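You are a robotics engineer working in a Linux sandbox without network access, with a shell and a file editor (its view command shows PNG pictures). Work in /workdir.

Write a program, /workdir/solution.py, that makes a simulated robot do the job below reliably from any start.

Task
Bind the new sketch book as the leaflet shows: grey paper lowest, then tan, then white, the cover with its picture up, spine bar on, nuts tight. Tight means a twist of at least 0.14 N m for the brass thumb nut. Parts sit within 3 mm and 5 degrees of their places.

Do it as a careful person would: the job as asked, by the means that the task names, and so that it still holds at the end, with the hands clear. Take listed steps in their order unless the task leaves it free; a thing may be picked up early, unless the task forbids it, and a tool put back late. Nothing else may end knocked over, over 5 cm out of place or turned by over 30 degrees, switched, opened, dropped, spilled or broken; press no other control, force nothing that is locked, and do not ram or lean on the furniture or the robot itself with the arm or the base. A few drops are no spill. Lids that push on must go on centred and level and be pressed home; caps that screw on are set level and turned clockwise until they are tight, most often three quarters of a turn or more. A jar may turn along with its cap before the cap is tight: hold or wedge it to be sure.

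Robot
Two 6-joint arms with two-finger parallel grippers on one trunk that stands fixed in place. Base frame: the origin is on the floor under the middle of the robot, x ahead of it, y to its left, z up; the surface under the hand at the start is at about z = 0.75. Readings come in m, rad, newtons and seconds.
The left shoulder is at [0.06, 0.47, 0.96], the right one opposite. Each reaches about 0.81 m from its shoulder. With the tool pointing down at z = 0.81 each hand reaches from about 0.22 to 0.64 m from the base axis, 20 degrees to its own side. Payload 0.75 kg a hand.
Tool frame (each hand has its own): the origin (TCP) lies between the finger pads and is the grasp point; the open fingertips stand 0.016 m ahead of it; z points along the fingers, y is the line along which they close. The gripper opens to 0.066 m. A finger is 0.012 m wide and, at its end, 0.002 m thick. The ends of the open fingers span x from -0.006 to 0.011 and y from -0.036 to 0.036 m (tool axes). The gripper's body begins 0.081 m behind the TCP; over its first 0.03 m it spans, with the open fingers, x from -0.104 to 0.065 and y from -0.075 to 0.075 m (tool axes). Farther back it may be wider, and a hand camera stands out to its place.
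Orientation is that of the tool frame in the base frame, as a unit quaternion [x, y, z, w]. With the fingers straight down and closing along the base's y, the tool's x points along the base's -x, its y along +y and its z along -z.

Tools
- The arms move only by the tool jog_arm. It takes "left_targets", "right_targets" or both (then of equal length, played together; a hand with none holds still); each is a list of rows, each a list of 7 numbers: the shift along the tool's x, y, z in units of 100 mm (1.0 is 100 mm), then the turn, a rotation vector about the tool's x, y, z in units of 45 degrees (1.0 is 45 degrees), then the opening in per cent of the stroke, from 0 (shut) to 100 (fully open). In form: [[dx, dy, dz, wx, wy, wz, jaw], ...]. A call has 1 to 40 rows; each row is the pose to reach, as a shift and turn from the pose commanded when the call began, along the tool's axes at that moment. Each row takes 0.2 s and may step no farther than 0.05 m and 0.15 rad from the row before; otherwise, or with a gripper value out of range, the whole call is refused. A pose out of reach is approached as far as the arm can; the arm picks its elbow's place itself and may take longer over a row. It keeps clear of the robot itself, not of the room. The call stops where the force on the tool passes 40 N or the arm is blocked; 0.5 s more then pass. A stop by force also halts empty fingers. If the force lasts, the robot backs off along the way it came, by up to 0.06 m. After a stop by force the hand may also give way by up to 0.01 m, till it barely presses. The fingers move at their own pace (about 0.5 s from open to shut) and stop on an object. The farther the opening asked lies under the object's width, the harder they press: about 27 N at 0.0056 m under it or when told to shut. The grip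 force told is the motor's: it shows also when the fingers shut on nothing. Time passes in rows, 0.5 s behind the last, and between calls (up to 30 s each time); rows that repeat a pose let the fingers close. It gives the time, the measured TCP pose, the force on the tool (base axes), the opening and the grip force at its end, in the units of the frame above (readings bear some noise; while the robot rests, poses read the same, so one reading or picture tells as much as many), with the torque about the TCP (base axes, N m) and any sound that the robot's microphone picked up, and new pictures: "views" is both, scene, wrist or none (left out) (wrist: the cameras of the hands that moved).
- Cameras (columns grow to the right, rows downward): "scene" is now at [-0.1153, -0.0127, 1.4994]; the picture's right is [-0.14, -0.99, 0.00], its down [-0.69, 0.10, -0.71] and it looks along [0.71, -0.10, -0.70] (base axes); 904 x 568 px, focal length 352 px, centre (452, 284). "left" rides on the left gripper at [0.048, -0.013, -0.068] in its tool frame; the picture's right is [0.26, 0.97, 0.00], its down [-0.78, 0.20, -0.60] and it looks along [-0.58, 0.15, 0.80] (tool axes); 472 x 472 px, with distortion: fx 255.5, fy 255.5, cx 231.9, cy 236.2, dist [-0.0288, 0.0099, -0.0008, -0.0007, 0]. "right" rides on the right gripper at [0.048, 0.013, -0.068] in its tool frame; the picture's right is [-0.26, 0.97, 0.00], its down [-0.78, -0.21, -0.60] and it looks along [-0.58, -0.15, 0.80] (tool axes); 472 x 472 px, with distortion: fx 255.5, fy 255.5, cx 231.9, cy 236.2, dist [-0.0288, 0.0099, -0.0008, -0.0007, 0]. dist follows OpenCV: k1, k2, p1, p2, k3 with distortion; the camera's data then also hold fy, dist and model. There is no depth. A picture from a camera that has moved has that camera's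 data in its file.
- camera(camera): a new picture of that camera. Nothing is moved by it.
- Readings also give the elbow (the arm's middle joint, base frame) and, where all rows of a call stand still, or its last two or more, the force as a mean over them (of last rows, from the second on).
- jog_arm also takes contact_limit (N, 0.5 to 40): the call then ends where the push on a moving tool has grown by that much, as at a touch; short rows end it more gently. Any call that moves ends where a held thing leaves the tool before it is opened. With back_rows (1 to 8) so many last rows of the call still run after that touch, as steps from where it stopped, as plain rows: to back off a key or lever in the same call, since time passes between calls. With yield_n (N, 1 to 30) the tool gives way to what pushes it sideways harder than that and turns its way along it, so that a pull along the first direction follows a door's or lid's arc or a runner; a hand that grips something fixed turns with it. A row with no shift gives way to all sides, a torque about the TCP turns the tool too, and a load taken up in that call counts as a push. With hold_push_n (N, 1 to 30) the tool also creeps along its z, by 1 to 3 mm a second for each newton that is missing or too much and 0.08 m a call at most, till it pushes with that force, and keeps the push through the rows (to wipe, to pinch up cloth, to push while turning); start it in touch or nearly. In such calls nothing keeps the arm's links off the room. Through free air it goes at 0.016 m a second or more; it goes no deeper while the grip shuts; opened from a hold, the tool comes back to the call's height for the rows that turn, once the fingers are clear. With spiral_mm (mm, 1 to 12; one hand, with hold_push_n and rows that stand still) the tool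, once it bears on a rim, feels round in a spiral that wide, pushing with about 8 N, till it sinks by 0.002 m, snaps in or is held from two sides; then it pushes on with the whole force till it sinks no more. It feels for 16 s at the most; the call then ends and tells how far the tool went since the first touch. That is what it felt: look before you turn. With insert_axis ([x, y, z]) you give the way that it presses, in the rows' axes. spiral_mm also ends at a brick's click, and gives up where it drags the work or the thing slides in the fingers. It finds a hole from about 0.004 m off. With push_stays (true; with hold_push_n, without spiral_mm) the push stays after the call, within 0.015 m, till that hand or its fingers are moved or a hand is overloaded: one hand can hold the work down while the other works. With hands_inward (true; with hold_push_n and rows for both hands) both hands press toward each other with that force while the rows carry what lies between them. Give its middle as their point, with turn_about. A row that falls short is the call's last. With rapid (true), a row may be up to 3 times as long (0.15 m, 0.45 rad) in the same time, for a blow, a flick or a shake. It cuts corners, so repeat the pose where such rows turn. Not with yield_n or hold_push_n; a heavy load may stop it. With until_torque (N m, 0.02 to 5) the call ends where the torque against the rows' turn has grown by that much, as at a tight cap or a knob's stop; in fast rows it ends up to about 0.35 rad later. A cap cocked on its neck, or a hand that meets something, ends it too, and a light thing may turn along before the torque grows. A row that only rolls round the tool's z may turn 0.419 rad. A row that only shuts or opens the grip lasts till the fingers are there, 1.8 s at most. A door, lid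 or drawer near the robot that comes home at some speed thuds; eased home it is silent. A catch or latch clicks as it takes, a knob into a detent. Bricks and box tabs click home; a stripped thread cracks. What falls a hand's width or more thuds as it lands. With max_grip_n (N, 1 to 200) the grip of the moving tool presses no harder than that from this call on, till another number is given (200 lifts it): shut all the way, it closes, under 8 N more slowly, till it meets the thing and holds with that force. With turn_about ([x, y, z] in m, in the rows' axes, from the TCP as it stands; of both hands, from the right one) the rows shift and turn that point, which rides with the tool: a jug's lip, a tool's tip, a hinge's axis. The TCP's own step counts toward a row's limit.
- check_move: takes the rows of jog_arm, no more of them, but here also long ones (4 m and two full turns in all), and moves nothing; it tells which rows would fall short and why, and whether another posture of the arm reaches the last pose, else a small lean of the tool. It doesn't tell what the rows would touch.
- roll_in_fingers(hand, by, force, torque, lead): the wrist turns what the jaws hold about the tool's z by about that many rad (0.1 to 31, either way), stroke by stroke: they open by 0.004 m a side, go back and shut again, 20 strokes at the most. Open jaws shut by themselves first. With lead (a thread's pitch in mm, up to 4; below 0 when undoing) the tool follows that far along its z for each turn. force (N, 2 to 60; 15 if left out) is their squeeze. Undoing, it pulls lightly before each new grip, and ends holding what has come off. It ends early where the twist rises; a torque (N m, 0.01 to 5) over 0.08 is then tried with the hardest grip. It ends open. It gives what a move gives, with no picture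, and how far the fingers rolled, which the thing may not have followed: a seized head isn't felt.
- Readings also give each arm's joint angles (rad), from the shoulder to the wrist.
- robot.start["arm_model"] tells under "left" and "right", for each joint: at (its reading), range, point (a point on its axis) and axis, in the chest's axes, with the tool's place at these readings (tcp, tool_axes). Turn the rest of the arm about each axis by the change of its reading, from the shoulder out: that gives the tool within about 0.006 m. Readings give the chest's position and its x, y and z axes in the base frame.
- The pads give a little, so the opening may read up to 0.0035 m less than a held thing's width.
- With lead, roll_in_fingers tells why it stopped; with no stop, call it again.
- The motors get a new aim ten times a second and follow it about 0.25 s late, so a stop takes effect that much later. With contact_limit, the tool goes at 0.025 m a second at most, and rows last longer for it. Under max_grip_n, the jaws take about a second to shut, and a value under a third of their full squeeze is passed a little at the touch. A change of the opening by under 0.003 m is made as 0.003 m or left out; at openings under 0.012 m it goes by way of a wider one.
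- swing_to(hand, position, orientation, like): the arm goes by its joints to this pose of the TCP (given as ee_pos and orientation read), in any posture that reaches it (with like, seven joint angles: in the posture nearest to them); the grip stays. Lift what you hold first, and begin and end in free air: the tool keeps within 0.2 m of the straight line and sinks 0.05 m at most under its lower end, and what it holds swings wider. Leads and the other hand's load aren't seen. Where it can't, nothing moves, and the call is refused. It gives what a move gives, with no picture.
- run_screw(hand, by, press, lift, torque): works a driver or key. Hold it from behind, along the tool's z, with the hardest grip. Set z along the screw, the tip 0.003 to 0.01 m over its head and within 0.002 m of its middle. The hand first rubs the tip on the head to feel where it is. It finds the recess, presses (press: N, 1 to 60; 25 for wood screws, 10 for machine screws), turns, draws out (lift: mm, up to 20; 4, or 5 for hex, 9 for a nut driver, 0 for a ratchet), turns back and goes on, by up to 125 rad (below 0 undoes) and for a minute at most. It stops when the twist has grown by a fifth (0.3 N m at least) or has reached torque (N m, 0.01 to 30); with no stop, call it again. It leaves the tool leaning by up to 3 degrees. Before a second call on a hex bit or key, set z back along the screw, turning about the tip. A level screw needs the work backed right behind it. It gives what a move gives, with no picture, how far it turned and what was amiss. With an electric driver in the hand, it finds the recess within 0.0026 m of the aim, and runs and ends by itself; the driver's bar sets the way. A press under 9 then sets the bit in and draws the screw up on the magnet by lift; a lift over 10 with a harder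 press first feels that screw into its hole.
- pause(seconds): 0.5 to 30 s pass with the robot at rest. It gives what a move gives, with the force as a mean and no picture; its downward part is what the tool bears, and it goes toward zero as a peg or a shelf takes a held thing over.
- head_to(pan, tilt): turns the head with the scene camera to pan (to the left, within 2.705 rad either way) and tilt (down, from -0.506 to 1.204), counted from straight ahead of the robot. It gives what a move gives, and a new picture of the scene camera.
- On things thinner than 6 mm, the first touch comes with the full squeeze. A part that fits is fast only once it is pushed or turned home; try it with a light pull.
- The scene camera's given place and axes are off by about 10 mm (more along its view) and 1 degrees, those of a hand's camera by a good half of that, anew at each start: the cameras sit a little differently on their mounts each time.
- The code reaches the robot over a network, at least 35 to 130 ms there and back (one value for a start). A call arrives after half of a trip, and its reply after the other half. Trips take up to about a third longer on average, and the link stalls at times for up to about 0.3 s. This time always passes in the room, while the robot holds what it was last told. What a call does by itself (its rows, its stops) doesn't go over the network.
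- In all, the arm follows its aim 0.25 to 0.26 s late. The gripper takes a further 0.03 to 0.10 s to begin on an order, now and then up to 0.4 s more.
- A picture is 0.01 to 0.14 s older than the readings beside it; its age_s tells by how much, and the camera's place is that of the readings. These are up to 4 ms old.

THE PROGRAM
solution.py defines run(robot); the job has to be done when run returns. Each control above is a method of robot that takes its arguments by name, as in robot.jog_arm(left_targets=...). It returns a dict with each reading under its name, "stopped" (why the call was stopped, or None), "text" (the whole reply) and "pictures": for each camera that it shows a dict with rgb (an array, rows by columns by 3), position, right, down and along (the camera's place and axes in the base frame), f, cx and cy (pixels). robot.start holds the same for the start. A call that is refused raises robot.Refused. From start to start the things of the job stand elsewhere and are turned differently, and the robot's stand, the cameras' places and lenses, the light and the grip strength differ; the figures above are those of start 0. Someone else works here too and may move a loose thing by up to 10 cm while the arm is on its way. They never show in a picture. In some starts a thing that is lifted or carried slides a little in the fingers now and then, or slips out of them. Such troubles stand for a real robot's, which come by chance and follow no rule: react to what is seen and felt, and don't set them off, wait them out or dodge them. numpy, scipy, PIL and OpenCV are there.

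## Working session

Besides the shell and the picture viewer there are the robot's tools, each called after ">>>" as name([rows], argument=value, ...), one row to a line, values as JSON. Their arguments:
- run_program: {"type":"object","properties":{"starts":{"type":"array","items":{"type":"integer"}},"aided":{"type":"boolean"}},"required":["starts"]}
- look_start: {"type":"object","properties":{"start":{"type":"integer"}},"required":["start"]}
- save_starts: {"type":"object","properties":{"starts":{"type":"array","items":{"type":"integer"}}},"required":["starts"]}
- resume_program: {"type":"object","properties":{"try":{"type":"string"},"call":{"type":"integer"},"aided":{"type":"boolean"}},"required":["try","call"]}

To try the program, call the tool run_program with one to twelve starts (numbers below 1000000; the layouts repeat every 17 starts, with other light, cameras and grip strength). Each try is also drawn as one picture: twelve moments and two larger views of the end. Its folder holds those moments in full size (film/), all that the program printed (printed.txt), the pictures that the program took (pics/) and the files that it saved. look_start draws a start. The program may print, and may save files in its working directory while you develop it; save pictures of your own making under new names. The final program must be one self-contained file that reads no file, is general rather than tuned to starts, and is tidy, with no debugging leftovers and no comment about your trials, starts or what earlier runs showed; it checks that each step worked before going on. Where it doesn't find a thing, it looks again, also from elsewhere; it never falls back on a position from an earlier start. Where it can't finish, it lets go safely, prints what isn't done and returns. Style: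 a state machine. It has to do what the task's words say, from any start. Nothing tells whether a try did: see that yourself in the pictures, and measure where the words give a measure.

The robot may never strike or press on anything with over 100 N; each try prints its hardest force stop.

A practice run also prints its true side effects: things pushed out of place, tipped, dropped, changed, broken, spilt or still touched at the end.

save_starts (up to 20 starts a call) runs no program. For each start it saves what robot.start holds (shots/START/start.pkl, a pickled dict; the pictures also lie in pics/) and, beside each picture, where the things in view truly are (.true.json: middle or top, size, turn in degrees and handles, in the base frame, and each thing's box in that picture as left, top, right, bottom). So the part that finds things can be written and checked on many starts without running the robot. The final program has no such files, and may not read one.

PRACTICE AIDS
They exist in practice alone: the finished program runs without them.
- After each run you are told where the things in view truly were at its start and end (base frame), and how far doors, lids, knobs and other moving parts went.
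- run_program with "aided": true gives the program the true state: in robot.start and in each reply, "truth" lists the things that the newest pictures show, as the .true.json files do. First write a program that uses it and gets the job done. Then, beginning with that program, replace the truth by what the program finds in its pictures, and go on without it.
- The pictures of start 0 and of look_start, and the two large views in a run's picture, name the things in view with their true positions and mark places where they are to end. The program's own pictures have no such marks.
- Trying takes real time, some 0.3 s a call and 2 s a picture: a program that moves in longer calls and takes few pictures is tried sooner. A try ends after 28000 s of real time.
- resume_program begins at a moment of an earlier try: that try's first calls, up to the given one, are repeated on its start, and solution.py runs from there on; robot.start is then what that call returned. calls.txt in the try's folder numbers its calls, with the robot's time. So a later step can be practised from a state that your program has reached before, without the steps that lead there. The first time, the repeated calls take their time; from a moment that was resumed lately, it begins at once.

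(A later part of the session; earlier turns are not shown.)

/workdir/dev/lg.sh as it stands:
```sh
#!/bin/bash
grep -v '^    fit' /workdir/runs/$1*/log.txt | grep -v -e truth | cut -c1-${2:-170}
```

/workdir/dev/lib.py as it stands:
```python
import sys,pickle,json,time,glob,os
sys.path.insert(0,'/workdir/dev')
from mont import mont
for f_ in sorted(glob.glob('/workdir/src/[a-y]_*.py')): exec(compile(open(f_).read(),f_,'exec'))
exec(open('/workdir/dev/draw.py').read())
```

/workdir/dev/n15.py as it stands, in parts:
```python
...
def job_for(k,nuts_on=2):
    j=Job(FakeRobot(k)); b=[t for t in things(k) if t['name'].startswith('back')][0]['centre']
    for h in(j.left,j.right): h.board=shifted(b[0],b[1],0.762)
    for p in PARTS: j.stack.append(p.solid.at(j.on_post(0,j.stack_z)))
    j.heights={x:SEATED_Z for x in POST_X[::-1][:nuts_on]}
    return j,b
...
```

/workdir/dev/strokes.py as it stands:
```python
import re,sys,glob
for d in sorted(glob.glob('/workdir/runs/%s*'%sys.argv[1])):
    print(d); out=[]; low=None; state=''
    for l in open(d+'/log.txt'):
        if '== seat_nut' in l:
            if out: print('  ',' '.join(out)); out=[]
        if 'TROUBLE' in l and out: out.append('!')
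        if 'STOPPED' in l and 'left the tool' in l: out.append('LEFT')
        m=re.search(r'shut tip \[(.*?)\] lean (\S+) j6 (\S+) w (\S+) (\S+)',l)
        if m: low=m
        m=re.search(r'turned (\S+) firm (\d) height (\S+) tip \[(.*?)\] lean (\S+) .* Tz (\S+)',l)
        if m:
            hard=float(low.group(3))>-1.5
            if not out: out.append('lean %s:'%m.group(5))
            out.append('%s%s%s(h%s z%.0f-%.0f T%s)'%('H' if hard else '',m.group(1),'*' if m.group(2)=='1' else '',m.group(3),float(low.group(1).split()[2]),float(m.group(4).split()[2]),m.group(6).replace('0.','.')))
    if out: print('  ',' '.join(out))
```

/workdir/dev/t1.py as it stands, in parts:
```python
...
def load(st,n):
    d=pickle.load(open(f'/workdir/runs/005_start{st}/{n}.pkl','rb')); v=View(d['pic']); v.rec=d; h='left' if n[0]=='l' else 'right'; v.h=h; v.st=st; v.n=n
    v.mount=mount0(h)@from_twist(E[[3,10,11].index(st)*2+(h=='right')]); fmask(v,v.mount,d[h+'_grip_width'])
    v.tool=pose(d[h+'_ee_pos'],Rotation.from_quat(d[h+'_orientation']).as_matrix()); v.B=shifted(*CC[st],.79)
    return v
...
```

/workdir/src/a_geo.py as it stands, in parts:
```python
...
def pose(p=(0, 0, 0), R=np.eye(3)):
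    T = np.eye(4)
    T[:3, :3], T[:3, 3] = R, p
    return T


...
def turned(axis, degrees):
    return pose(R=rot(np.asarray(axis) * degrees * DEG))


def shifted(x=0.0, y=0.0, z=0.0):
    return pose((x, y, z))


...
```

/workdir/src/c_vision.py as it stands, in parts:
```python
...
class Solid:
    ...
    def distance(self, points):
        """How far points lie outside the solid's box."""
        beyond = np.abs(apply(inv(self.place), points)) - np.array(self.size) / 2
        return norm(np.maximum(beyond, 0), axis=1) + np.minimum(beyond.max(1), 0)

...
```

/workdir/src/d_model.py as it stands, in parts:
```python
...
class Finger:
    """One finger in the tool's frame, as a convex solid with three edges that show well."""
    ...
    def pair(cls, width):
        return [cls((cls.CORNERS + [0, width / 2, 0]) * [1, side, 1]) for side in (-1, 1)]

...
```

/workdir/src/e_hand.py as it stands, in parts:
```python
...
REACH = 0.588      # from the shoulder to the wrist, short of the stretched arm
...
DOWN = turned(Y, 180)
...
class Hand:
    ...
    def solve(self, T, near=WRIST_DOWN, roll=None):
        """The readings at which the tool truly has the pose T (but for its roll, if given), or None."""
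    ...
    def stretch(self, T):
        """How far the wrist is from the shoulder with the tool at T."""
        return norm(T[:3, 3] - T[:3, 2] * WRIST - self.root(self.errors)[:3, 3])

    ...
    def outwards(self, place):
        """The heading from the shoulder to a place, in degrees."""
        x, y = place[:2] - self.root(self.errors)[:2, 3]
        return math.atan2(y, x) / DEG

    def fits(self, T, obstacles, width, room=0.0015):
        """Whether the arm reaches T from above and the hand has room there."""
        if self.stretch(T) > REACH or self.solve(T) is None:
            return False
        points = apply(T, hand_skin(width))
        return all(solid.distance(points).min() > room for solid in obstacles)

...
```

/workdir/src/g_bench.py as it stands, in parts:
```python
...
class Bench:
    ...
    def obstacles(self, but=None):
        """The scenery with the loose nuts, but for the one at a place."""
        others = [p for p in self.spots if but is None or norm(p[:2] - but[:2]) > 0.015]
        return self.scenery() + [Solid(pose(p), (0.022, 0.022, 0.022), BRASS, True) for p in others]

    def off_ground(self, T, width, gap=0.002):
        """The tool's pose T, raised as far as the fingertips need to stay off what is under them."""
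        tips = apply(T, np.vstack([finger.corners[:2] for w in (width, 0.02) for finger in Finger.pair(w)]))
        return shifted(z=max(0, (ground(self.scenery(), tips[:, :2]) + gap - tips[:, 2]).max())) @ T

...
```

View /workdir/v/a.png

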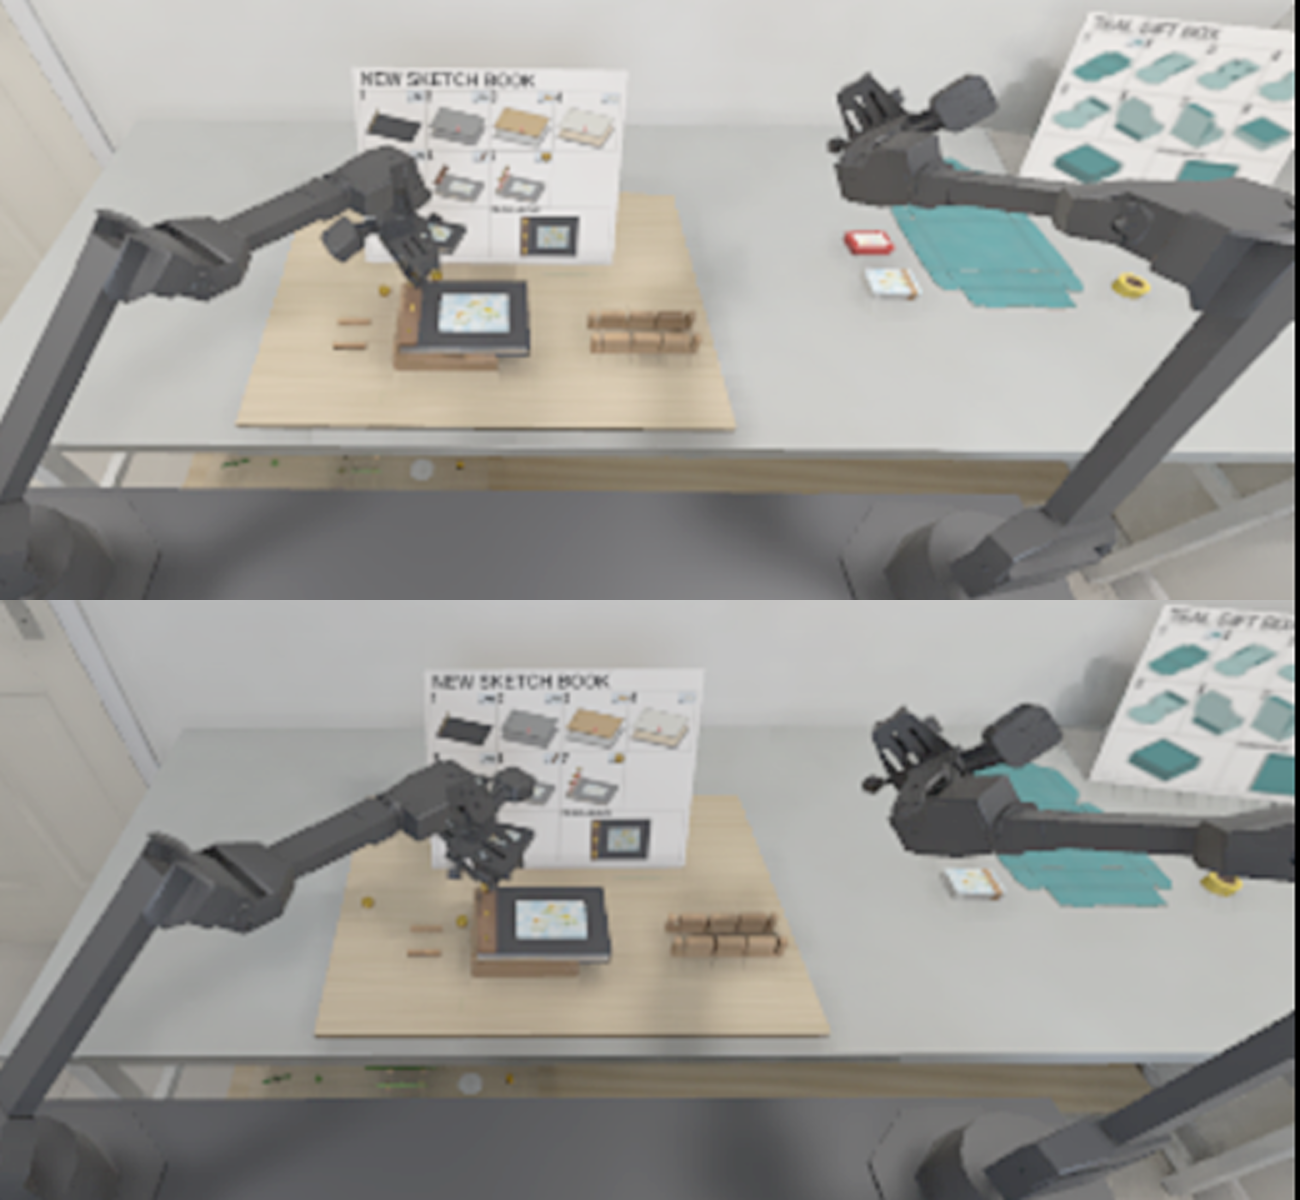

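View /workdir/v/b.png

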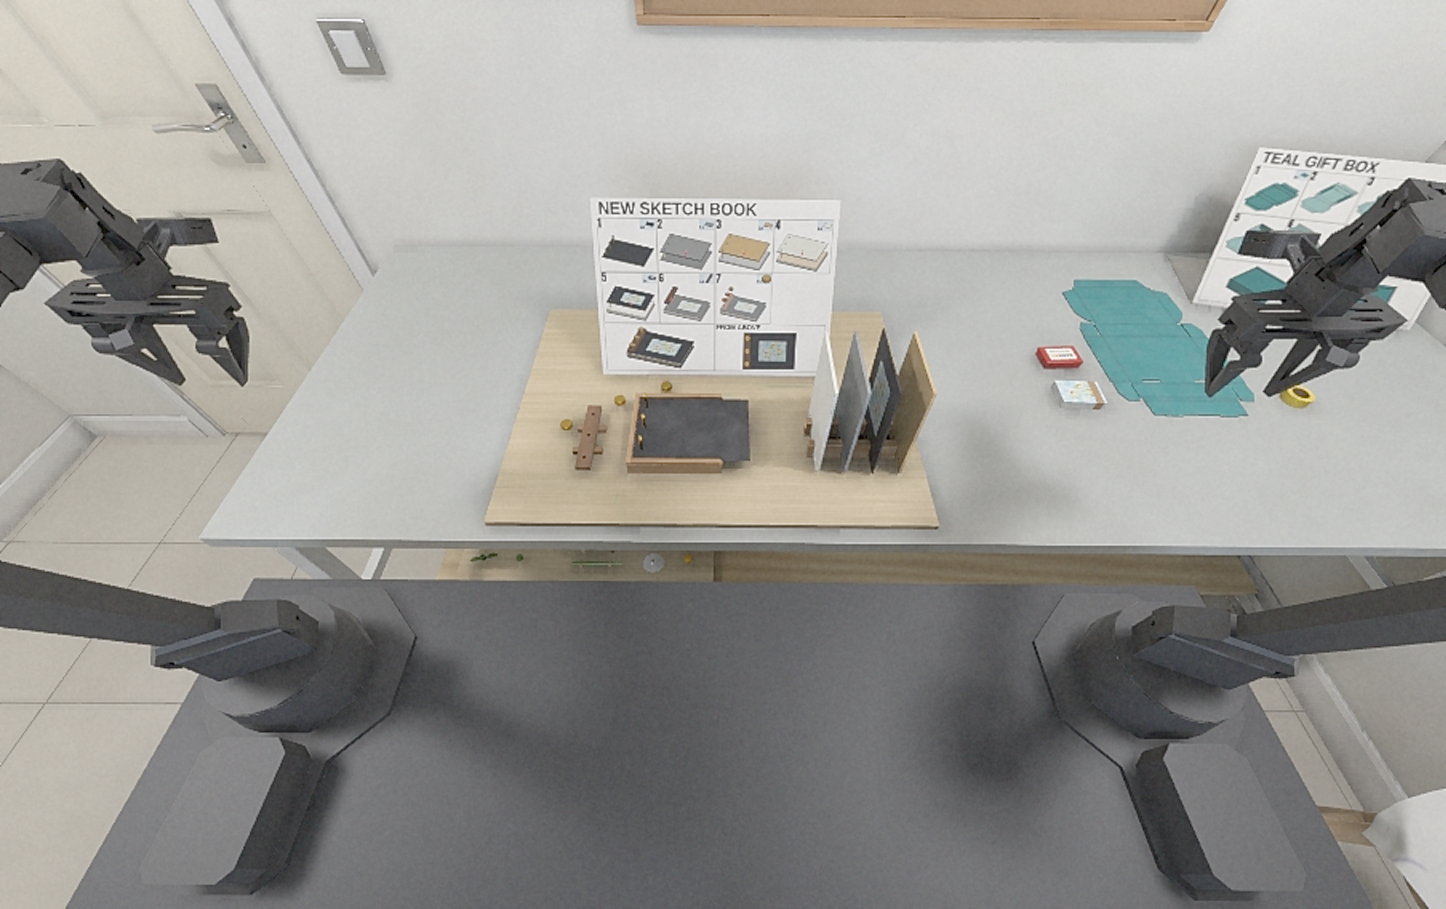

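```bash
cd /workdir; cat > dev/n16.py <<'E'
exec(open('/workdir/dev/n15.py').read().split("if __name__")[0])
@functools.cache
def hand_skin(width):
    share = np.linspace(0, 1, 12)[:, None]
    points = [a + share * (b - a) for finger in Finger.pair(width) for a, b in itertools.combinations(finger.corners, 2)]
    for x, y, z in (((-0.025, 0.025), width / 2 + 0.03, (-0.055, -0.045)), ((-0.03, 0.03), width / 2 + 0.04, (-0.081, -0.06)), ((0.03, 0.065), 0.03, (-0.111, -0.057)),
                    ((-0.04, 0.04), 0.075, (-0.111, -0.081)), ((-0.104, 0), 0.04, (-0.17, -0.081)), ((-0.04, 0.04), 0.04, (-0.24, -0.111))):
        axes = [np.linspace(low, high, 2 + int((high - low) / 0.012)) for low, high in (x, (-y, y), z)]
        points.append(np.stack(np.meshgrid(*axes), -1).reshape(-1, 3))
    return np.vstack(points)
def best(j,p):
    head=np.array([p[0],p[1],0.008]); out=j.left.outwards(head); ob=[s for s in j.obstacles() if s.distance(head[None])[0]<0.25]
    for opening,rolls in((0.034,(0,)),(0.028,(0,)),(0.030,(-10,10)),(0.028,(-20,20))):
        for pitch,turn,roll in itertools.product(sorted(range(-48,41,4),key=abs),sorted(range(-170,171,10),key=abs),rolls):
            T=pose(head)@turned(Z,out+turn)@turned(Y,pitch)@turned(X,roll)@DOWN@shifted(-0.003,0,-0.012)
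            if j.left.stretch(T)>REACH or j.left.solve(T) is None: continue
            if not j.left.fits(T,ob,opening): continue
            T=j.off_ground(T,opening)
            if all(j.left.fits(U,ob,opening) for U in(T,T@shifted(z=-0.035))): return '%d/%d/%d/%d'%(opening*1000,pitch,turn,roll)
    return 'NO'
k=int(sys.argv[1]); j,b=job_for(k,2)
out='%d %s\n'%(k,b)
for y in(0.14,0.12,0.10,0.075,0.05,0.02):
    out+='%4d '%(y*1000)+' '.join('%-15s'%best(j,(x,y)) for x in(0.092,0.100,0.110,0.125,0.14))+'\n'
print(out)
E
nproc; for k in 9 13 2 6; do timeout 550 python dev/n16.py $k & done; wait
```

```text
2
2 [0.525, 0.005, 0.804]
 140 34/16/-160/0    34/-20/0/0      34/20/-170/0    34/24/-170/0    34/28/-170/0   
 120 34/-28/-30/0    34/-24/-10/0    34/24/160/0     34/-28/0/0      28/32/170/0    
 100 NO              NO              34/40/140/0     34/36/150/0     28/36/170/0    
  75 NO              NO              NO              NO              NO             
  50 NO              NO              NO              NO              NO             
  20 NO              NO              NO              NO              NO             

6 [0.425, -0.095, 0.804]
 140 34/-12/0/0      34/12/-160/0    34/-16/0/0      34/-20/0/0      34/20/-170/0   
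 120 34/16/150/0     34/-20/0/0      34/-20/0/0      34/20/-170/0    34/24/-170/0   
 100 NO              NO              34/-28/-30/0    34/-28/-10/0    28/40/170/0    
  75 NO              NO              NO              28/32/160/0     NO             
  50 NO              NO              NO              NO              NO             
  20 NO              NO              NO              NO              NO             

13 [0.475, 0.055, 0.804]
 140 34/0/-20/0      34/0/-70/0      34/-4/-30/0     34/8/-130/0     34/12/-150/0   
 120 34/0/-120/0     34/-4/-20/0     34/4/-150/0     34/8/-150/0     34/12/-160/0   
 100 34/4/-130/0     34/-8/20/0      34/8/-150/0     34/12/-150/0    34/16/-150/0   
  75 NO              34/12/-150/0    34/12/-150/0    34/-16/-20/0    34/-24/-10/0   
  50 NO              NO              34/16/-150/0    34/-20/-20/0    28/-24/-20/0   
  20 NO              NO              NO              NO              NO             

9 [0.425, -0.045, 0.804]
 140 34/-4/0/0       34/-4/-10/0     34/-8/-10/0     34/8/-160/0     34/16/-140/0   
 120 34/-8/-40/0     34/-8/-10/0     34/8/-160/0     34/12/-160/0    34/16/-160/0   
 100 NO              NO              34/16/-140/0    34/-16/-10/0    34/20/-160/0   
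  75 NO              NO              NO              34/-24/-30/0    34/-24/0/0     
  50 NO              NO              NO              NO              NO             
  20 NO              NO              NO              NO              NO             
```

```bash
cd /workdir; cat > dev/n17.py <<'E'
exec(open('/workdir/dev/n16.py').read().split("k=int(sys")[0])
def drag(j,p):
    head=np.array([p[0],p[1]-0.003,0.012]); out=j.left.outwards(head); ob=[s for s in j.obstacles() if s.distance(head[None])[0]<0.25]
    for pitch,way,roll in itertools.product(range(0,51,5),range(-100,1,10),sorted(range(-180,180,20),key=abs)):
        T=pose(head)@turned(Z,way)@turned(Y,-pitch)@turned(Z,roll)@DOWN@shifted(-0.004,0,-0.016)
        if j.left.stretch(T)>REACH or j.left.solve(T) is None: continue
        if all(j.left.fits(U,ob,0.0,0.003) for U in(T,T@shifted(z=-0.035),shifted(y=0.03)@T)): return '%d/%d/%d'%(pitch,way,roll)
    return 'NO'
k=int(sys.argv[1]); j,b=job_for(k,2)
out='%d %s drag\n'%(k,b)
for y in(0.10,0.075,0.05,0.02):
    out+='%4d '%(y*1000)+' '.join('%-15s'%drag(j,(x,y)) for x in(0.092,0.100,0.110,0.125,0.14))+'\n'
j.stack=j.stack[:1]; j.heights={}
out+='early\n'
for y in(0.10,0.075,0.05,0.02):
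    out+='%4d '%(y*1000)+' '.join('%-15s'%best(j,(x,y)) for x in(0.092,0.100,0.110,0.125,0.14))+'\n'
print(out)
E
for k in 9 13 2 6; do OMP_NUM_THREADS=1 timeout 570 python dev/n17.py $k & done; wait
```

```text
13 [0.475, 0.055, 0.804] drag
 100 5/-90/-80       5/-70/-120      10/-80/-80      10/-40/-120     15/-50/-80     
  75 10/-70/60       10/-70/-100     10/-40/-140     15/-60/-120     20/-60/160     
  50 15/-70/60       15/-70/-120     15/-60/-160     20/-60/-80      25/-60/-40     
  20 45/-100/-100    20/-70/-120     20/-60/-160     25/-60/-100     NO             
early
 100 34/4/-130/0     34/4/-160/0     34/8/-150/0     34/12/-150/0    34/16/-150/0   
  75 NO              34/-12/30/0     34/-12/0/0      34/-16/-20/0    34/20/-150/0   
  50 NO              NO              34/-16/20/0     34/-20/-10/0    34/-24/0/0     
  20 NO              NO              34/-24/30/0     34/-24/0/0      34/-28/0/0     

6 [0.425, -0.095, 0.804] drag
 100 25/-80/0        20/-60/-100     25/-70/-40      25/-60/-120     30/-60/-40     
  75 50/-100/-100    30/-80/-100     30/-70/-80      30/-50/-100     35/-60/-80     
  50 NO              NO              45/-80/0        40/-70/-80      40/-60/-160    
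  20 NO              NO              NO              NO              NO             
early
 100 NO              NO              34/-28/-30/0    34/-28/0/0      34/28/-170/0   
  75 NO              NO              NO              28/32/160/0     34/36/-170/0   
  50 NO              NO              NO              NO              NO             
  20 NO              NO              NO              NO              NO             

2 [0.525, 0.005, 0.804] drag
 100 30/-70/0        25/-50/-100     30/-60/-80      30/-40/-100     35/-40/-60     
  75 NO              40/-70/60       35/-60/-120     40/-60/-80      40/-50/-160    
  50 NO              NO              NO              NO              NO             
  20 NO              NO              NO              NO              NO             
early
 100 NO              NO              34/40/140/0     34/36/150/0     34/36/-170/0   
  75 NO              NO              NO              NO              NO             
  50 NO              NO              NO              NO              NO             
  20 NO              NO              NO              NO              NO             

9 [0.425, -0.045, 0.804] drag
 100 10/-80/-100     10/-60/-120     15/-80/-100     15/-50/-120     20/-60/160     
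  75 20/-90/-100     15/-60/-120     20/-70/-20      20/-60/-140     25/-60/-40     
  50 45/-100/-100    25/-80/-100     25/-70/-40      25/-60/-120     30/-60/-40     
  20 NO              NO              35/-80/-140     NO              NO             
early
 100 NO              34/-16/40/0     34/12/-160/0    34/-16/-10/0    34/20/-160/0   
  75 NO              NO              34/20/-150/0    34/20/-170/0    34/-24/0/0     
  50 NO              NO              NO              34/-28/-10/0    34/28/-170/0   
  20 NO              NO              NO              NO              NO             
```

```bash
cd /workdir; dev/lg.sh 029_start2 220 | head -40; cat dev/x4.py; grep -h 'in hand' runs/028_*/log.txt | grep -v pitch | cut -c1-150
```

```text
[31 45s] rows 12
[32 46s] 0 None 0.0041 33.1 expected centre [ 0.5397 -0.1943  1.0673]
[34 47s] 2 None 0.0085 33.3 expected centre [ 0.5416 -0.1519  1.0682]
[36 48s] 4 None 0.0122 32.9 expected centre [ 0.5394 -0.1128  1.0649]
[38 50s]    STOPPED jog_arm stopped in row 1 (right hand): the held thing left the tool; the commanded pose is now the measured one
[38 50s]    SOUND ['heard: thud']
[38 50s] 6 stopped in row 1 (right hand): the held thing left the tool; the commanded pose is now the measured one 0.0 25.5 expected centre [ 0.5378 -0.1091  1.044 ]
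[40 52s] 8 None 0.0 25.9 expected centre [ 0.5435 -0.0649  0.9635]
[42 53s] 10 None 0.0 26.2 expected centre [ 0.5445 -0.0397  0.9214]
def nutyaw(job):
    r=job.link.call('camera',camera='left'); t=[x for x in r['truth'] if 'nut' in x['name'] and x['centre'][2]>0.81]
    return t[0]['yaw'] if t else None
def run(robot):
    job=Job(robot); DBG['link']=job.link; restore(job,STATE); self=job; h=self.left
    try:
        for k in range(5):
            self.grip_nut(-0.45,0.0073,0.003)
            self.link.view('left')
            row=[]
            y0=nutyaw(job)
            for i in range(9):
                h.roll(0.1,0.05); n=job.link.now
                row.append('%.0f/%.0f/%.2f/w%.1f/z%.0f'%((h.angles[5]+0.45)/DEG,(y0-nutyaw(job)+180)%360-180,np.dot(n['left_torque'],-h.tool[:3,2]),h.width*1000,(h.tool@shifted(z=0.016))[2,3]*1000))
            self.link.view('left')
            say(' '.join(row)); self.leave_nut(); say('after release',(y0-nutyaw(job)+180)%360-180)
    finally: dump()
[33 51s] in hand [-7.5 2.2 -0.5 | -0.2 0.2 3.0] [ -44.5 -142.2    3.4]
[58 84s] in hand [3.0 -3.2 -1.9 | 0.3 0.3 -0.6] [ -47.6 -136.7    4. ]
[85 116s] in hand [-9.2 3.4 -2.4 | -0.7 -0.1 4.1] [ -46.5 -140.3    4.3]
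[107 145s] in hand [1.3 -2.6 -1.6 | -0.3 0.7 -0.4] [ -47.3 -143.2    2. ]
[145 183s] in hand [0.9 0.3 1.1 | 0.5 -0.1 -0.4] [ 1.7  0.2 13.2]
[32 50s] in hand [1.6 -2.4 -1.5 | 0.1 0.3 -0.4] [ -45.  -137.6    3.9]
[53 80s] in hand [2.3 -2.9 0.1 | 0.4 0.0 -0.2] [ -46.6 -136.8    3.6]
[81 113s] in hand [-0.2 -2.1 2.2 | 0.3 -0.1 -0.1] [ -44.2 -138.2    1.1]
[109 146s] in hand [2.2 -5.2 1.2 | 1.8 1.7 -0.1] [ -49.1 -138.4    2.8]
[140 183s] in hand [0.2 -0.2 0.4 | -1.6 -0.0 -0.1] [ 1.9 -0.3 15.1]
[31 50s] in hand [2.1 -1.2 -0.2 | -0.0 0.0 -0.5] [ -45.7 -139.2    3.5]
[55 83s] in hand [2.0 -1.6 0.4 | 0.1 -0.1 -0.5] [ -45.5 -138.5    3.2]
[79 114s] in hand [1.0 -2.2 -3.2 | -0.4 0.2 -0.4] [ -44.6 -137.9    4.6]
[104 146s] in hand [1.2 -1.9 -3.7 | -0.4 0.2 -0.5] [ -47.8 -141.8    3.2]
[132 181s] in hand [0.2 0.4 -0.7 | -0.3 -0.1 -0.0] [ 2.3  0.2 14.6]
[35 54s] in hand [-0.2 -1.6 -0.9 | -0.2 -0.0 -0.2] [ -43.9 -138.9    3.1]
[61 88s] in hand [2.5 -2.5 1.1 | 0.7 0.3 -0.5] [ -45.6 -138.     3.1]
[85 120s] in hand [0.4 -0.6 -1.3 | -0.4 0.1 -0.2] [ -44.6 -138.3    3. ]
[116 156s] in hand [0.6 -3.3 -2.0 | 0.4 0.4 -0.2] [ -46.2 -141.3    4. ]
[147 193s] in hand [-0.8 -0.1 0.6 | -0.5 0.2 0.2] [ 1.5  0.1 12.9]
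[32 51s] in hand [0.0 -1.4 -1.8 | 0.1 -0.1 -0.1] [ -45.3 -136.6    3.7]
[58 88s] in hand [1.3 -1.5 0.0 | -0.0 -0.6 -0.1] [ -46.  -137.4    4.2]
[83 120s] in hand [1.3 -1.0 -5.1 | -0.9 -0.2 -0.3] [ -46.8 -139.7    5.2]
[109 154s] in hand [3.2 -1.2 -4.7 | -0.9 0.1 -0.5] [ -49.6 -142.6    3.9]
[136 188s] in hand [-0.0 -0.3 -0.6 | -0.5 -0.0 0.1] [ 1.3  0.2 14.1]
[33 52s] in hand [0.3 -2.6 -1.8 | -0.1 0.2 -0.2] [ -44.6 -137.8    4.1]
[55 83s] in hand [1.5 -1.6 -3.4 | 0.1 0.5 -0.2] [ -46.6 -138.5    3.4]
[84 118s] in hand [-0.1 -1.7 -1.1 | -0.3 -1.1 -0.3] [ -44.1 -136.8    3.7]
[108 149s] in hand [0.6 -3.2 -0.0 | -0.1 -0.2 -0.1] [ -48.  -141.5    3.5]
[136 183s] in hand [0.6 -0.9 0.2 | -0.8 0.1 0.1] [ 2.6 -0.3 14.4]
```

```bash
cd /workdir; dev/lg.sh 028_start2 220 | sed -n 1,45p; grep -n -i 'grey' runs/028_start2/log.txt | head; python - <<'E'
import pickle
t=pickle.load(open('/workdir/runs/028_start2/truths.pkl','rb')) if __import__('os').path.exists('/workdir/runs/028_start2/truths.pkl') else {}
for k,v in t.items():
    for x in v:
        if x['name'].startswith('grey'): print(k,x)
E
```

```text
[0 0s] == find_board
[6 7s] == survey
[16 22s] == study_rack
[18 25s] slot grey paper 0.58 [252.   0.   1.] 15
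[18 25s] slot white paper 0.91 [188. -12. -13.] 30
[18 25s] slot front cover 0.81 [59.  8.  6.] 30
[18 25s] slot tan paper 0.75 [200.  53.  72.] 30
[20 29s] == take_plate
[24 37s] in rack [0.2 0.1 -0.3 | 0.0 0.2 0.3] 0.92
[27 41s] width 0.0041 33.2
[29 45s] == carry_plate
[30 45s] book [-0.0 -0.2 0.0 | 0.0 -0.0 -0.1] 0.81
[31 48s]    STOPPED jog_arm stopped in row 9 (right hand): the held thing left the tool; the commanded pose is now the measured one
[31 48s]    SOUND ['heard: thud, thud']
[31 48s] TROUBLE the right arm was stopped: stopped in row 9 (right hand): the held thing left the tool; the commanded pose is now the measured one
[31 48s] == recover
[33 51s] == give_up
26:[18 25s] slot grey paper 0.58 [252.   0.   1.] 15
1 {'name': 'grey paper block', 'centre': [0.515, -0.245, 0.86], 'size': [0.186, 0.131, 0.005], 'yaw': 165.0, 'tilt': 90, 'foot_top_z': [0.767, 0.953]}
2 {'name': 'grey paper block', 'centre': [0.515, -0.245, 0.86], 'size': [0.186, 0.131, 0.005], 'yaw': 165.0, 'tilt': 90, 'foot_top_z': [0.767, 0.953]}
3 {'name': 'grey paper block', 'centre': [0.515, -0.245, 0.86], 'size': [0.186, 0.131, 0.005], 'yaw': 165.0, 'tilt': 90, 'foot_top_z': [0.767, 0.953]}
4 {'name': 'grey paper block', 'centre': [0.515, -0.245, 0.86], 'size': [0.186, 0.131, 0.005], 'yaw': 165.0, 'tilt': 90, 'foot_top_z': [0.767, 0.953]}
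5 {'name': 'grey paper block', 'centre': [0.515, -0.245, 0.86], 'size': [0.186, 0.131, 0.005], 'yaw': 165.0, 'tilt': 90, 'foot_top_z': [0.767, 0.953]}
6 {'name': 'grey paper block', 'centre': [0.515, -0.245, 0.86], 'size': [0.186, 0.131, 0.005], 'yaw': 165.0, 'tilt': 90, 'foot_top_z': [0.767, 0.953]}
7 {'name': 'grey paper block', 'centre': [0.515, -0.245, 0.86], 'size': [0.186, 0.131, 0.005], 'yaw': 165.0, 'tilt': 90, 'foot_top_z': [0.767, 0.953]}
8 {'name': 'grey paper block', 'centre': [0.515, -0.245, 0.86], 'size': [0.186, 0.131, 0.005], 'yaw': 165.0, 'tilt': 90, 'foot_top_z': [0.767, 0.953]}
9 {'name': 'grey paper block', 'centre': [0.515, -0.245, 0.86], 'size': [0.186, 0.131, 0.005], 'yaw': 165.0, 'tilt': 90, 'foot_top_z': [0.767, 0.953]}
10 {'name': 'grey paper block', 'centre': [0.515, -0.245, 0.86], 'size': [0.186, 0.131, 0.005], 'yaw': 165.0, 'tilt': 90, 'foot_top_z': [0.767, 0.953]}
11 {'name': 'grey paper block', 'centre': [0.515, -0.245, 0.86], 'size': [0.186, 0.131, 0.005], 'yaw': 165.0, 'tilt': 90, 'foot_top_z': [0.767, 0.953]}
12 {'name': 'grey paper block', 'centre': [0.478, -0.242, 1.037], 'size': [0.186, 0.131, 0.005], 'yaw': -178.0, 'tilt': 90, 'foot_top_z': [0.939, 1.135]}
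```

```bash
cd /workdir; python dev/strokes.py 028 | cut -c1-1100; dev/lg.sh 030 260 | grep -v -e book -e 'nut on' | head -40
```

```text
/workdir/runs/028_start0
   lean 14.4: 3.15*(h63.8 z58-57 T-.02) H0.89(h63.7 z63-58 T.00) 5.39(h63.0 z59-56 T.05) 2.77*(h62.6 z56-57 T-.00) H0.89(h62.4 z59-57 T.02) 5.38(h61.7 z58-55 T.05) 1.36*(h61.5 z55-56 T-.06) H0.89(h61.3 z58-56 T.08) 5.39(h60.6 z59-56 T.05) 5.39(h59.8 z58-55 T.07) 5.39(h59.0 z56-55 T.07) 0.52*(h59.0 z55-56 T-.11) H0.89(h59.0 z57-57 T.17) H0.89(h59.0 z57-57 T.13) H0.88(h59.0 z58-56 T.17) H0.88(h59.0 z58-54 T.16) H0.88(h59.0 z58-54 T.19) H0.89(h59.0 z59-55 T.12) H0.89(h59.0 z58-54 T.21) H0.88(h59.0 z56-55 T.13) H0.88(h59.0 z58-56 T.18) ! 1.11*(h59.0 z57-55 T-.04) H0.89(h59.0 z60-58 T.09) ! 1.18*(h59.0 z58-56 T-.12) H0.88(h59.0 z58-57 T.22) ! LEFT 1.50(h59.0 z59-57 T-.06) H0.87(h59.0 z61-59 T.26) H0.88(h59.0 z59-57 T.28) H0.89(h59.0 z59-56 T.17) H0.88(h59.0 z59-58 T.19) ! LEFT 3.49(h59.0 z60-57 T.01) H0.89(h59.0 z58-57 T.14) H0.65*(h59.0 z58-58 T-.04) ! 1.40*(h59.0 z58-57 T-.04) ! 2.90*(h59.0 z58-57 T-.07) H0.88(h59.0 z62-58 T.25) H0.64*(h59.0 z57-56 T-.12) H0.65*(h59.0 z57-57 T-.04)
   lean 6.0: 5.38(h63.3 z59-54 T.03) 5.40(h62.5 z56-54 T.03) 0.46*(h62.4 z56-56 T-.03) H0.89(h62.3 z56-55 T.07) 3.15*(h61.8 z57-55 T-.07) H0.89(h61.7 z55-53 T.05) 1.13*(h61.5 z58-54 T-.02) H0.90(h61.4 z55-55 T.01) ! ! 5.39(h60.7 z56-54 T.02) ! 5.39(h60.0 z57-55 T.00) 1.85*(h59.7 z53-54 T-.06) H0.89(h59.6 z61-60 T.05) 1.20*(h59.4 z55-56 T-.07) H0.90(h59.3 z59-57 T.03) 5.39(h59.0 z59-54 T.00) H0.89(h59.0 z60-55 T.10) H0.88(h59.0 z56-55 T.14) H0.89(h59.0 z59-54 T.11) H0.88(h59.0 z55-55 T.16) H0.24*(h59.0 z61-59 T-.03) H0.27*(h59.0 z55-54 T.03)
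   lean 0.4: 5.38(h63.5 z54-53 T.05) 5.39(h62.7 z56-55 T.00) 5.40(h61.9 z55-53 T.06) 5.39(h61.1 z57-56 T-.01) 5.39(h60.4 z55-54 T.07) 4.63*(h59.7 z55-54 T-.07) H0.89(h59.6 z55-55 T.04) 5.17*(h59.0 z55-54 T-.05) H0.89(h59.0 z54-53 T.16) H0.89(h59.0 z53-53 T.10) H0.89(h59.0 z56-54 T.17) H0.32*(h59.0 z56-56 T-.02) H0.89(h59.0 z53-52 T.13) H0.10*(h59.0 z55-54 T-.09) H0.11*(h59.0 z56-56 T-.12)
/workdir/runs/028_start13
   lean 0.2: 5.38(h63.5 z54-53 T.09) 5.40(h62.8 z57-57 T-.02) 5.38(h62.0 z57-54 T.09) 5.39(h61.2 z59-55 T.01) 5.38(h60.4 z59-58 T.03) 5.39(h59.7 z56-55 T.03) 5.39(h59.0 z56-56 T.08) H0.44*(h59.0 z54-55 T-.14) H0.47*(h59.0 z57-54 T-.15)
   lean 0.5: 5.39(h63.5 z57-56 T.02) 5.39(h62.8 z55-55 T.04) 3.76*(h62.2 z55-54 T-.05) H0.90(h62.1 z56-56 T.02) 5.39(h61.3 z59-58 T.04) 5.39(h60.5 z57-55 T.01) 0.09*(h60.5 z54-54 T.00) H0.89(h60.4 z55-53 T.09) 5.39(h59.6 z58-57 T.08) 5.38*(h59.0 z56-54 T-.06) H0.22*(h59.0 z55-56 T-.11) H0.17*(h59.0 z55-55 T-.13) ! ! ! ! ! ! ! ! ! LEFT ! ! ! LEFT ! ! ! LEFT ! ! !
   lean 0.6: 0.05*(h64.3 z60-60 T-.10) ! 0.71*(h64.3 z58-58 T-.08) H0.00(h64.3 z58-58 T-.14) 0.08*(h64.3 z60-60 T-.10) ! 0.13*(h64.1 z58-58 T-.09) H0.00(h64.1 z54-54 T-.17) 0.04*(h64.1 z60-60 T-.11) H0.00(h64.1 z56-56 T-.20) 0.11*(h64.1 z60-60 T-.10) H0.00(h64.1 z53-53 T-.12) 0.21*(h64.0 z60-61 T-.08) !
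/workdir/runs/028_start14
   lean 0.3: 5.39(h63.5 z56-52 T.05) 5.39(h62.8 z57-55 T.01) 5.38(h62.0 z61-58 T.08) 5.38(h61.2 z58-57 T.04) 5.39(h60.4 z58-55 T.04) 4.96*(h59.7 z56-54 T-.09) H0.89(h59.6 z59-56 T.08) 5.02*(h59.0 z55-52 T-.06) H0.49*(h59.0 z56-54 T-.07) H0.89(h59.0 z54-53 T.12) H0.12*(h59.0 z57-56 T-.13) H0.14*(h59.0 z54-53 T-.11) ! ! ! ! ! ! !
   lean 0.1: 5.39(h63.5 z59-56 T.05) 5.38(h62.8 z58-56 T.04) 5.38(h62.0 z56-55 T.04) 1.20*(h61.8 z55-55 T-.03) H0.89(h61.7 z58-58 T.04) 5.38(h60.9 z56-54 T.09) 5.39(h60.1 z56-55 T.04) 5.38(h59.4 z54-54 T.04) 3.04*(h59.0 z56-55 T-.06) H0.34*(h59.0 z55-55 T-.12) H0.12*(h59.0 z55-55 T-.19) ! ! ! ! !
   lean 0.2: 5.39(h63.5 z56-56 T.04) 5.38(h62.8 z58-56 T.07) 5.38(h62.0 z59-57 T.05) 5.39(h61.2 z58-57 T.02) 5.39(h60.4 z59-57 T.06) 5.39(h59.7 z56-56 T.00) 5.39(h59.0 z55-55 T.10) H0.65*(h59.0 z58-57 T-.13) H0.04*(h59.0 z56-56 T-.10)
/workdir/runs/028_start2
   LEFT !
/workdir/runs/028_start4
   lean 3.4: 5.39(h63.5 z57-53 T.03) 5.39(h62.8 z56-52 T.04) 5.39(h62.0 z53-54 T.05) 5.39(h61.2 z52-53 T.04) 0.88*(h61.1 z53-53 T-.11) H0.89(h61.0 z53-54 T.08) 2.76*(h60.6 z55-52 T-.09) H0.90(h60.4 z57-55 T.04) ! 1.72*(h60.4 z55-56 T-.03) H0.89(h60.3 z59-58 T.07) 5.39(h59.5 z53-50 T.05) 2.77*(h59.1 z55-54 T-.12) H0.89(h59.0 z55-55 T.07) H0.12*(h59.0 z56-56 T-.09) H0.13*(h59.0 z58-57 T-.09)
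   lean 0.2: 5.39(h63.3 z56-56 T.02) 5.39(h62.5 z58-57 T.03) 5.39(h61.7 z57-57 T.10) 5.39(h61.0 z57-56 T.03) 5.39(h60.2 z57-54 T.09) 4.87*(h59.5 z56-55 T-.07) ! 3.76*(h59.3 z55-54 T-.04) H0.89(h59.2 z57-54 T.07) 1.44*(h59.0 z57-53 T-.02) H0.18*(h59.0 z56-56 T-.12) H0.21*(h59.0 z55-54 T-.03)
   lean 0.4: 5.39(h63.5 z56-55 T.05) 5.40(h62.8 z56-56 T.03) 5.39(h62.0 z57-57 T.06) 5.39(h61.2 z57-56 T.02) 5.39(h60.4 z58-57 T.01) 5.39(h59.7 z59-58 T.05) 5.39(h59.0 z58-57 T.01) H0.61*(h59.0 z59-59 T-.08) H0.48*(h59.0 z56-55 T-.06)
/workdir/runs/028_start6
   lean 13.8: 3.01*(h63.9 z59-56 T.02) H0.82*(h63.8 z58-57 T-.05) H0.89(h63.6 z59-58 T.12) 0.19*(h63.6 z56-56 T-.03) H0.89(h63.5 z58-57 T.14) 0.29*(h63.4 z58-57 T-.02) H0.63*(h63.3 z56-56 T-.09) H0.86*(h63.2 z58-56 T-.07)
/workdir/runs/028_start9
   lean 5.7: 5.39(h63.5 z58-59 T.06) 5.39(h62.8 z58-53 T.06) 5.38(h62.0 z58-54 T.03) 5.39(h61.2 z60-58 T.01) 5.38(h60.4 z56-54 T.06) 5.39(h59.7 z59-54 T.04) 5.39(h59.0 z53-53 T.07) H0.88(h59.0 z59-57 T.26) H0.88(h59.0 z59-55 T.28) H0.88*(h59.0 z59-54 T.03) H0.89(h59.0 z56-55 T.11) H0.89(h59.0 z57-54 T.13) H0.89(h59.0 z59-55 T.16) H0.89(h59.0 z57-54 T.13) H0.88(h59.0 z56-55 T.17) H0.87*(h59.0 z56-55 T-.14) H0.83*(h59.0 z57-53 T-.12)
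   lean 0.2: 5.39(h63.5 z54-54 T.04) 5.40(h62.8 z57-53 T-.00) 5.40(h62.0 z57-55 T.03) 5.39(h61.2 z56-55 T.06) 5.39(h60.4 z57-56 T.06) 5.38(h59.7 z57-55 T.01) 5.39(h59.0 z57-52 T-.02) H0.89(h59.0 z57-55 T.23) H0.90(h59.0 z56-54 T.10) H0.12*(h59.0 z59-58 T-.06) H0.14*(h59.0 z56-57 T-.12) ! ! ! ! ! ! ! ! ! ! ! ! ! ! ! ! ! ! ! ! !
[249 358s]    low tip [ 0.3 -1.5 59.3] lean 4.9 j6 -0.44 w 29.6 0.1 F [-8.8, 9.6, 1.4] Tz 0.03
[251 360s]    shut tip [ 1.6 -2.8 60.3] lean 5.2 j6 -0.44 w 19.1 22.5 F [-5.2, 4.7, 5.8] Tz 0.01
[272 370s] 6/0/0.23/w19.4/z60 12/0/0.17/w19.7/z60 17/1/0.12/w19.7/z59 23/1/0.14/w19.7/z59 29/1/0.13/w19.4/z59 35/1/0.10/w19.4/z58 41/1/0.12/w19.1/z58 46/1/0.16/w19.1/z58 51/1/0.26/w19.4/z57
[275 372s] after release 1.0
[278 375s]    low tip [ 1.3 -1.7 58.8] lean 4.9 j6 -0.45 w 30.2 0.1 F [2.8, -2.8, 2.6] Tz -0.00
[280 377s]    shut tip [ 1.6 -1.2 58.2] lean 4.9 j6 -0.45 w 19.1 23.0 F [-7.3, 7.9, 9.2] Tz 0.04
[301 387s] 5/0/0.18/w19.4/z57 11/0/0.22/w19.7/z57 17/0/0.14/w19.7/z56 22/0/0.10/w19.7/z56 28/0/0.11/w19.7/z55 34/0/0.11/w19.4/z55 40/0/0.04/w19.1/z54 45/3/0.14/w19.1/z54 51/7/0.11/w19.1/z54
[304 390s] after release 7.0
[307 393s]    low tip [ 1.1 -1.6 60.5] lean 5.0 j6 -0.45 w 29.9 0.1 F [-1.7, 1.5, 2.2] Tz -0.01
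[309 395s]    shut tip [ 1.3 -1.8 59.3] lean 5.0 j6 -0.45 w 19.1 23.1 F [-5.2, 5.1, 5.6] Tz 0.08
[330 404s] 5/0/0.19/w19.1/z59 10/0/0.21/w19.4/z58 16/0/0.20/w19.7/z58 22/1/0.15/w19.7/z59 28/1/0.15/w19.7/z58 34/1/0.10/w19.7/z59 40/1/0.09/w19.4/z58 46/1/0.05/w19.4/z57 51/1/0.13/w19.1/z57
[333 407s] after release 1.0
```

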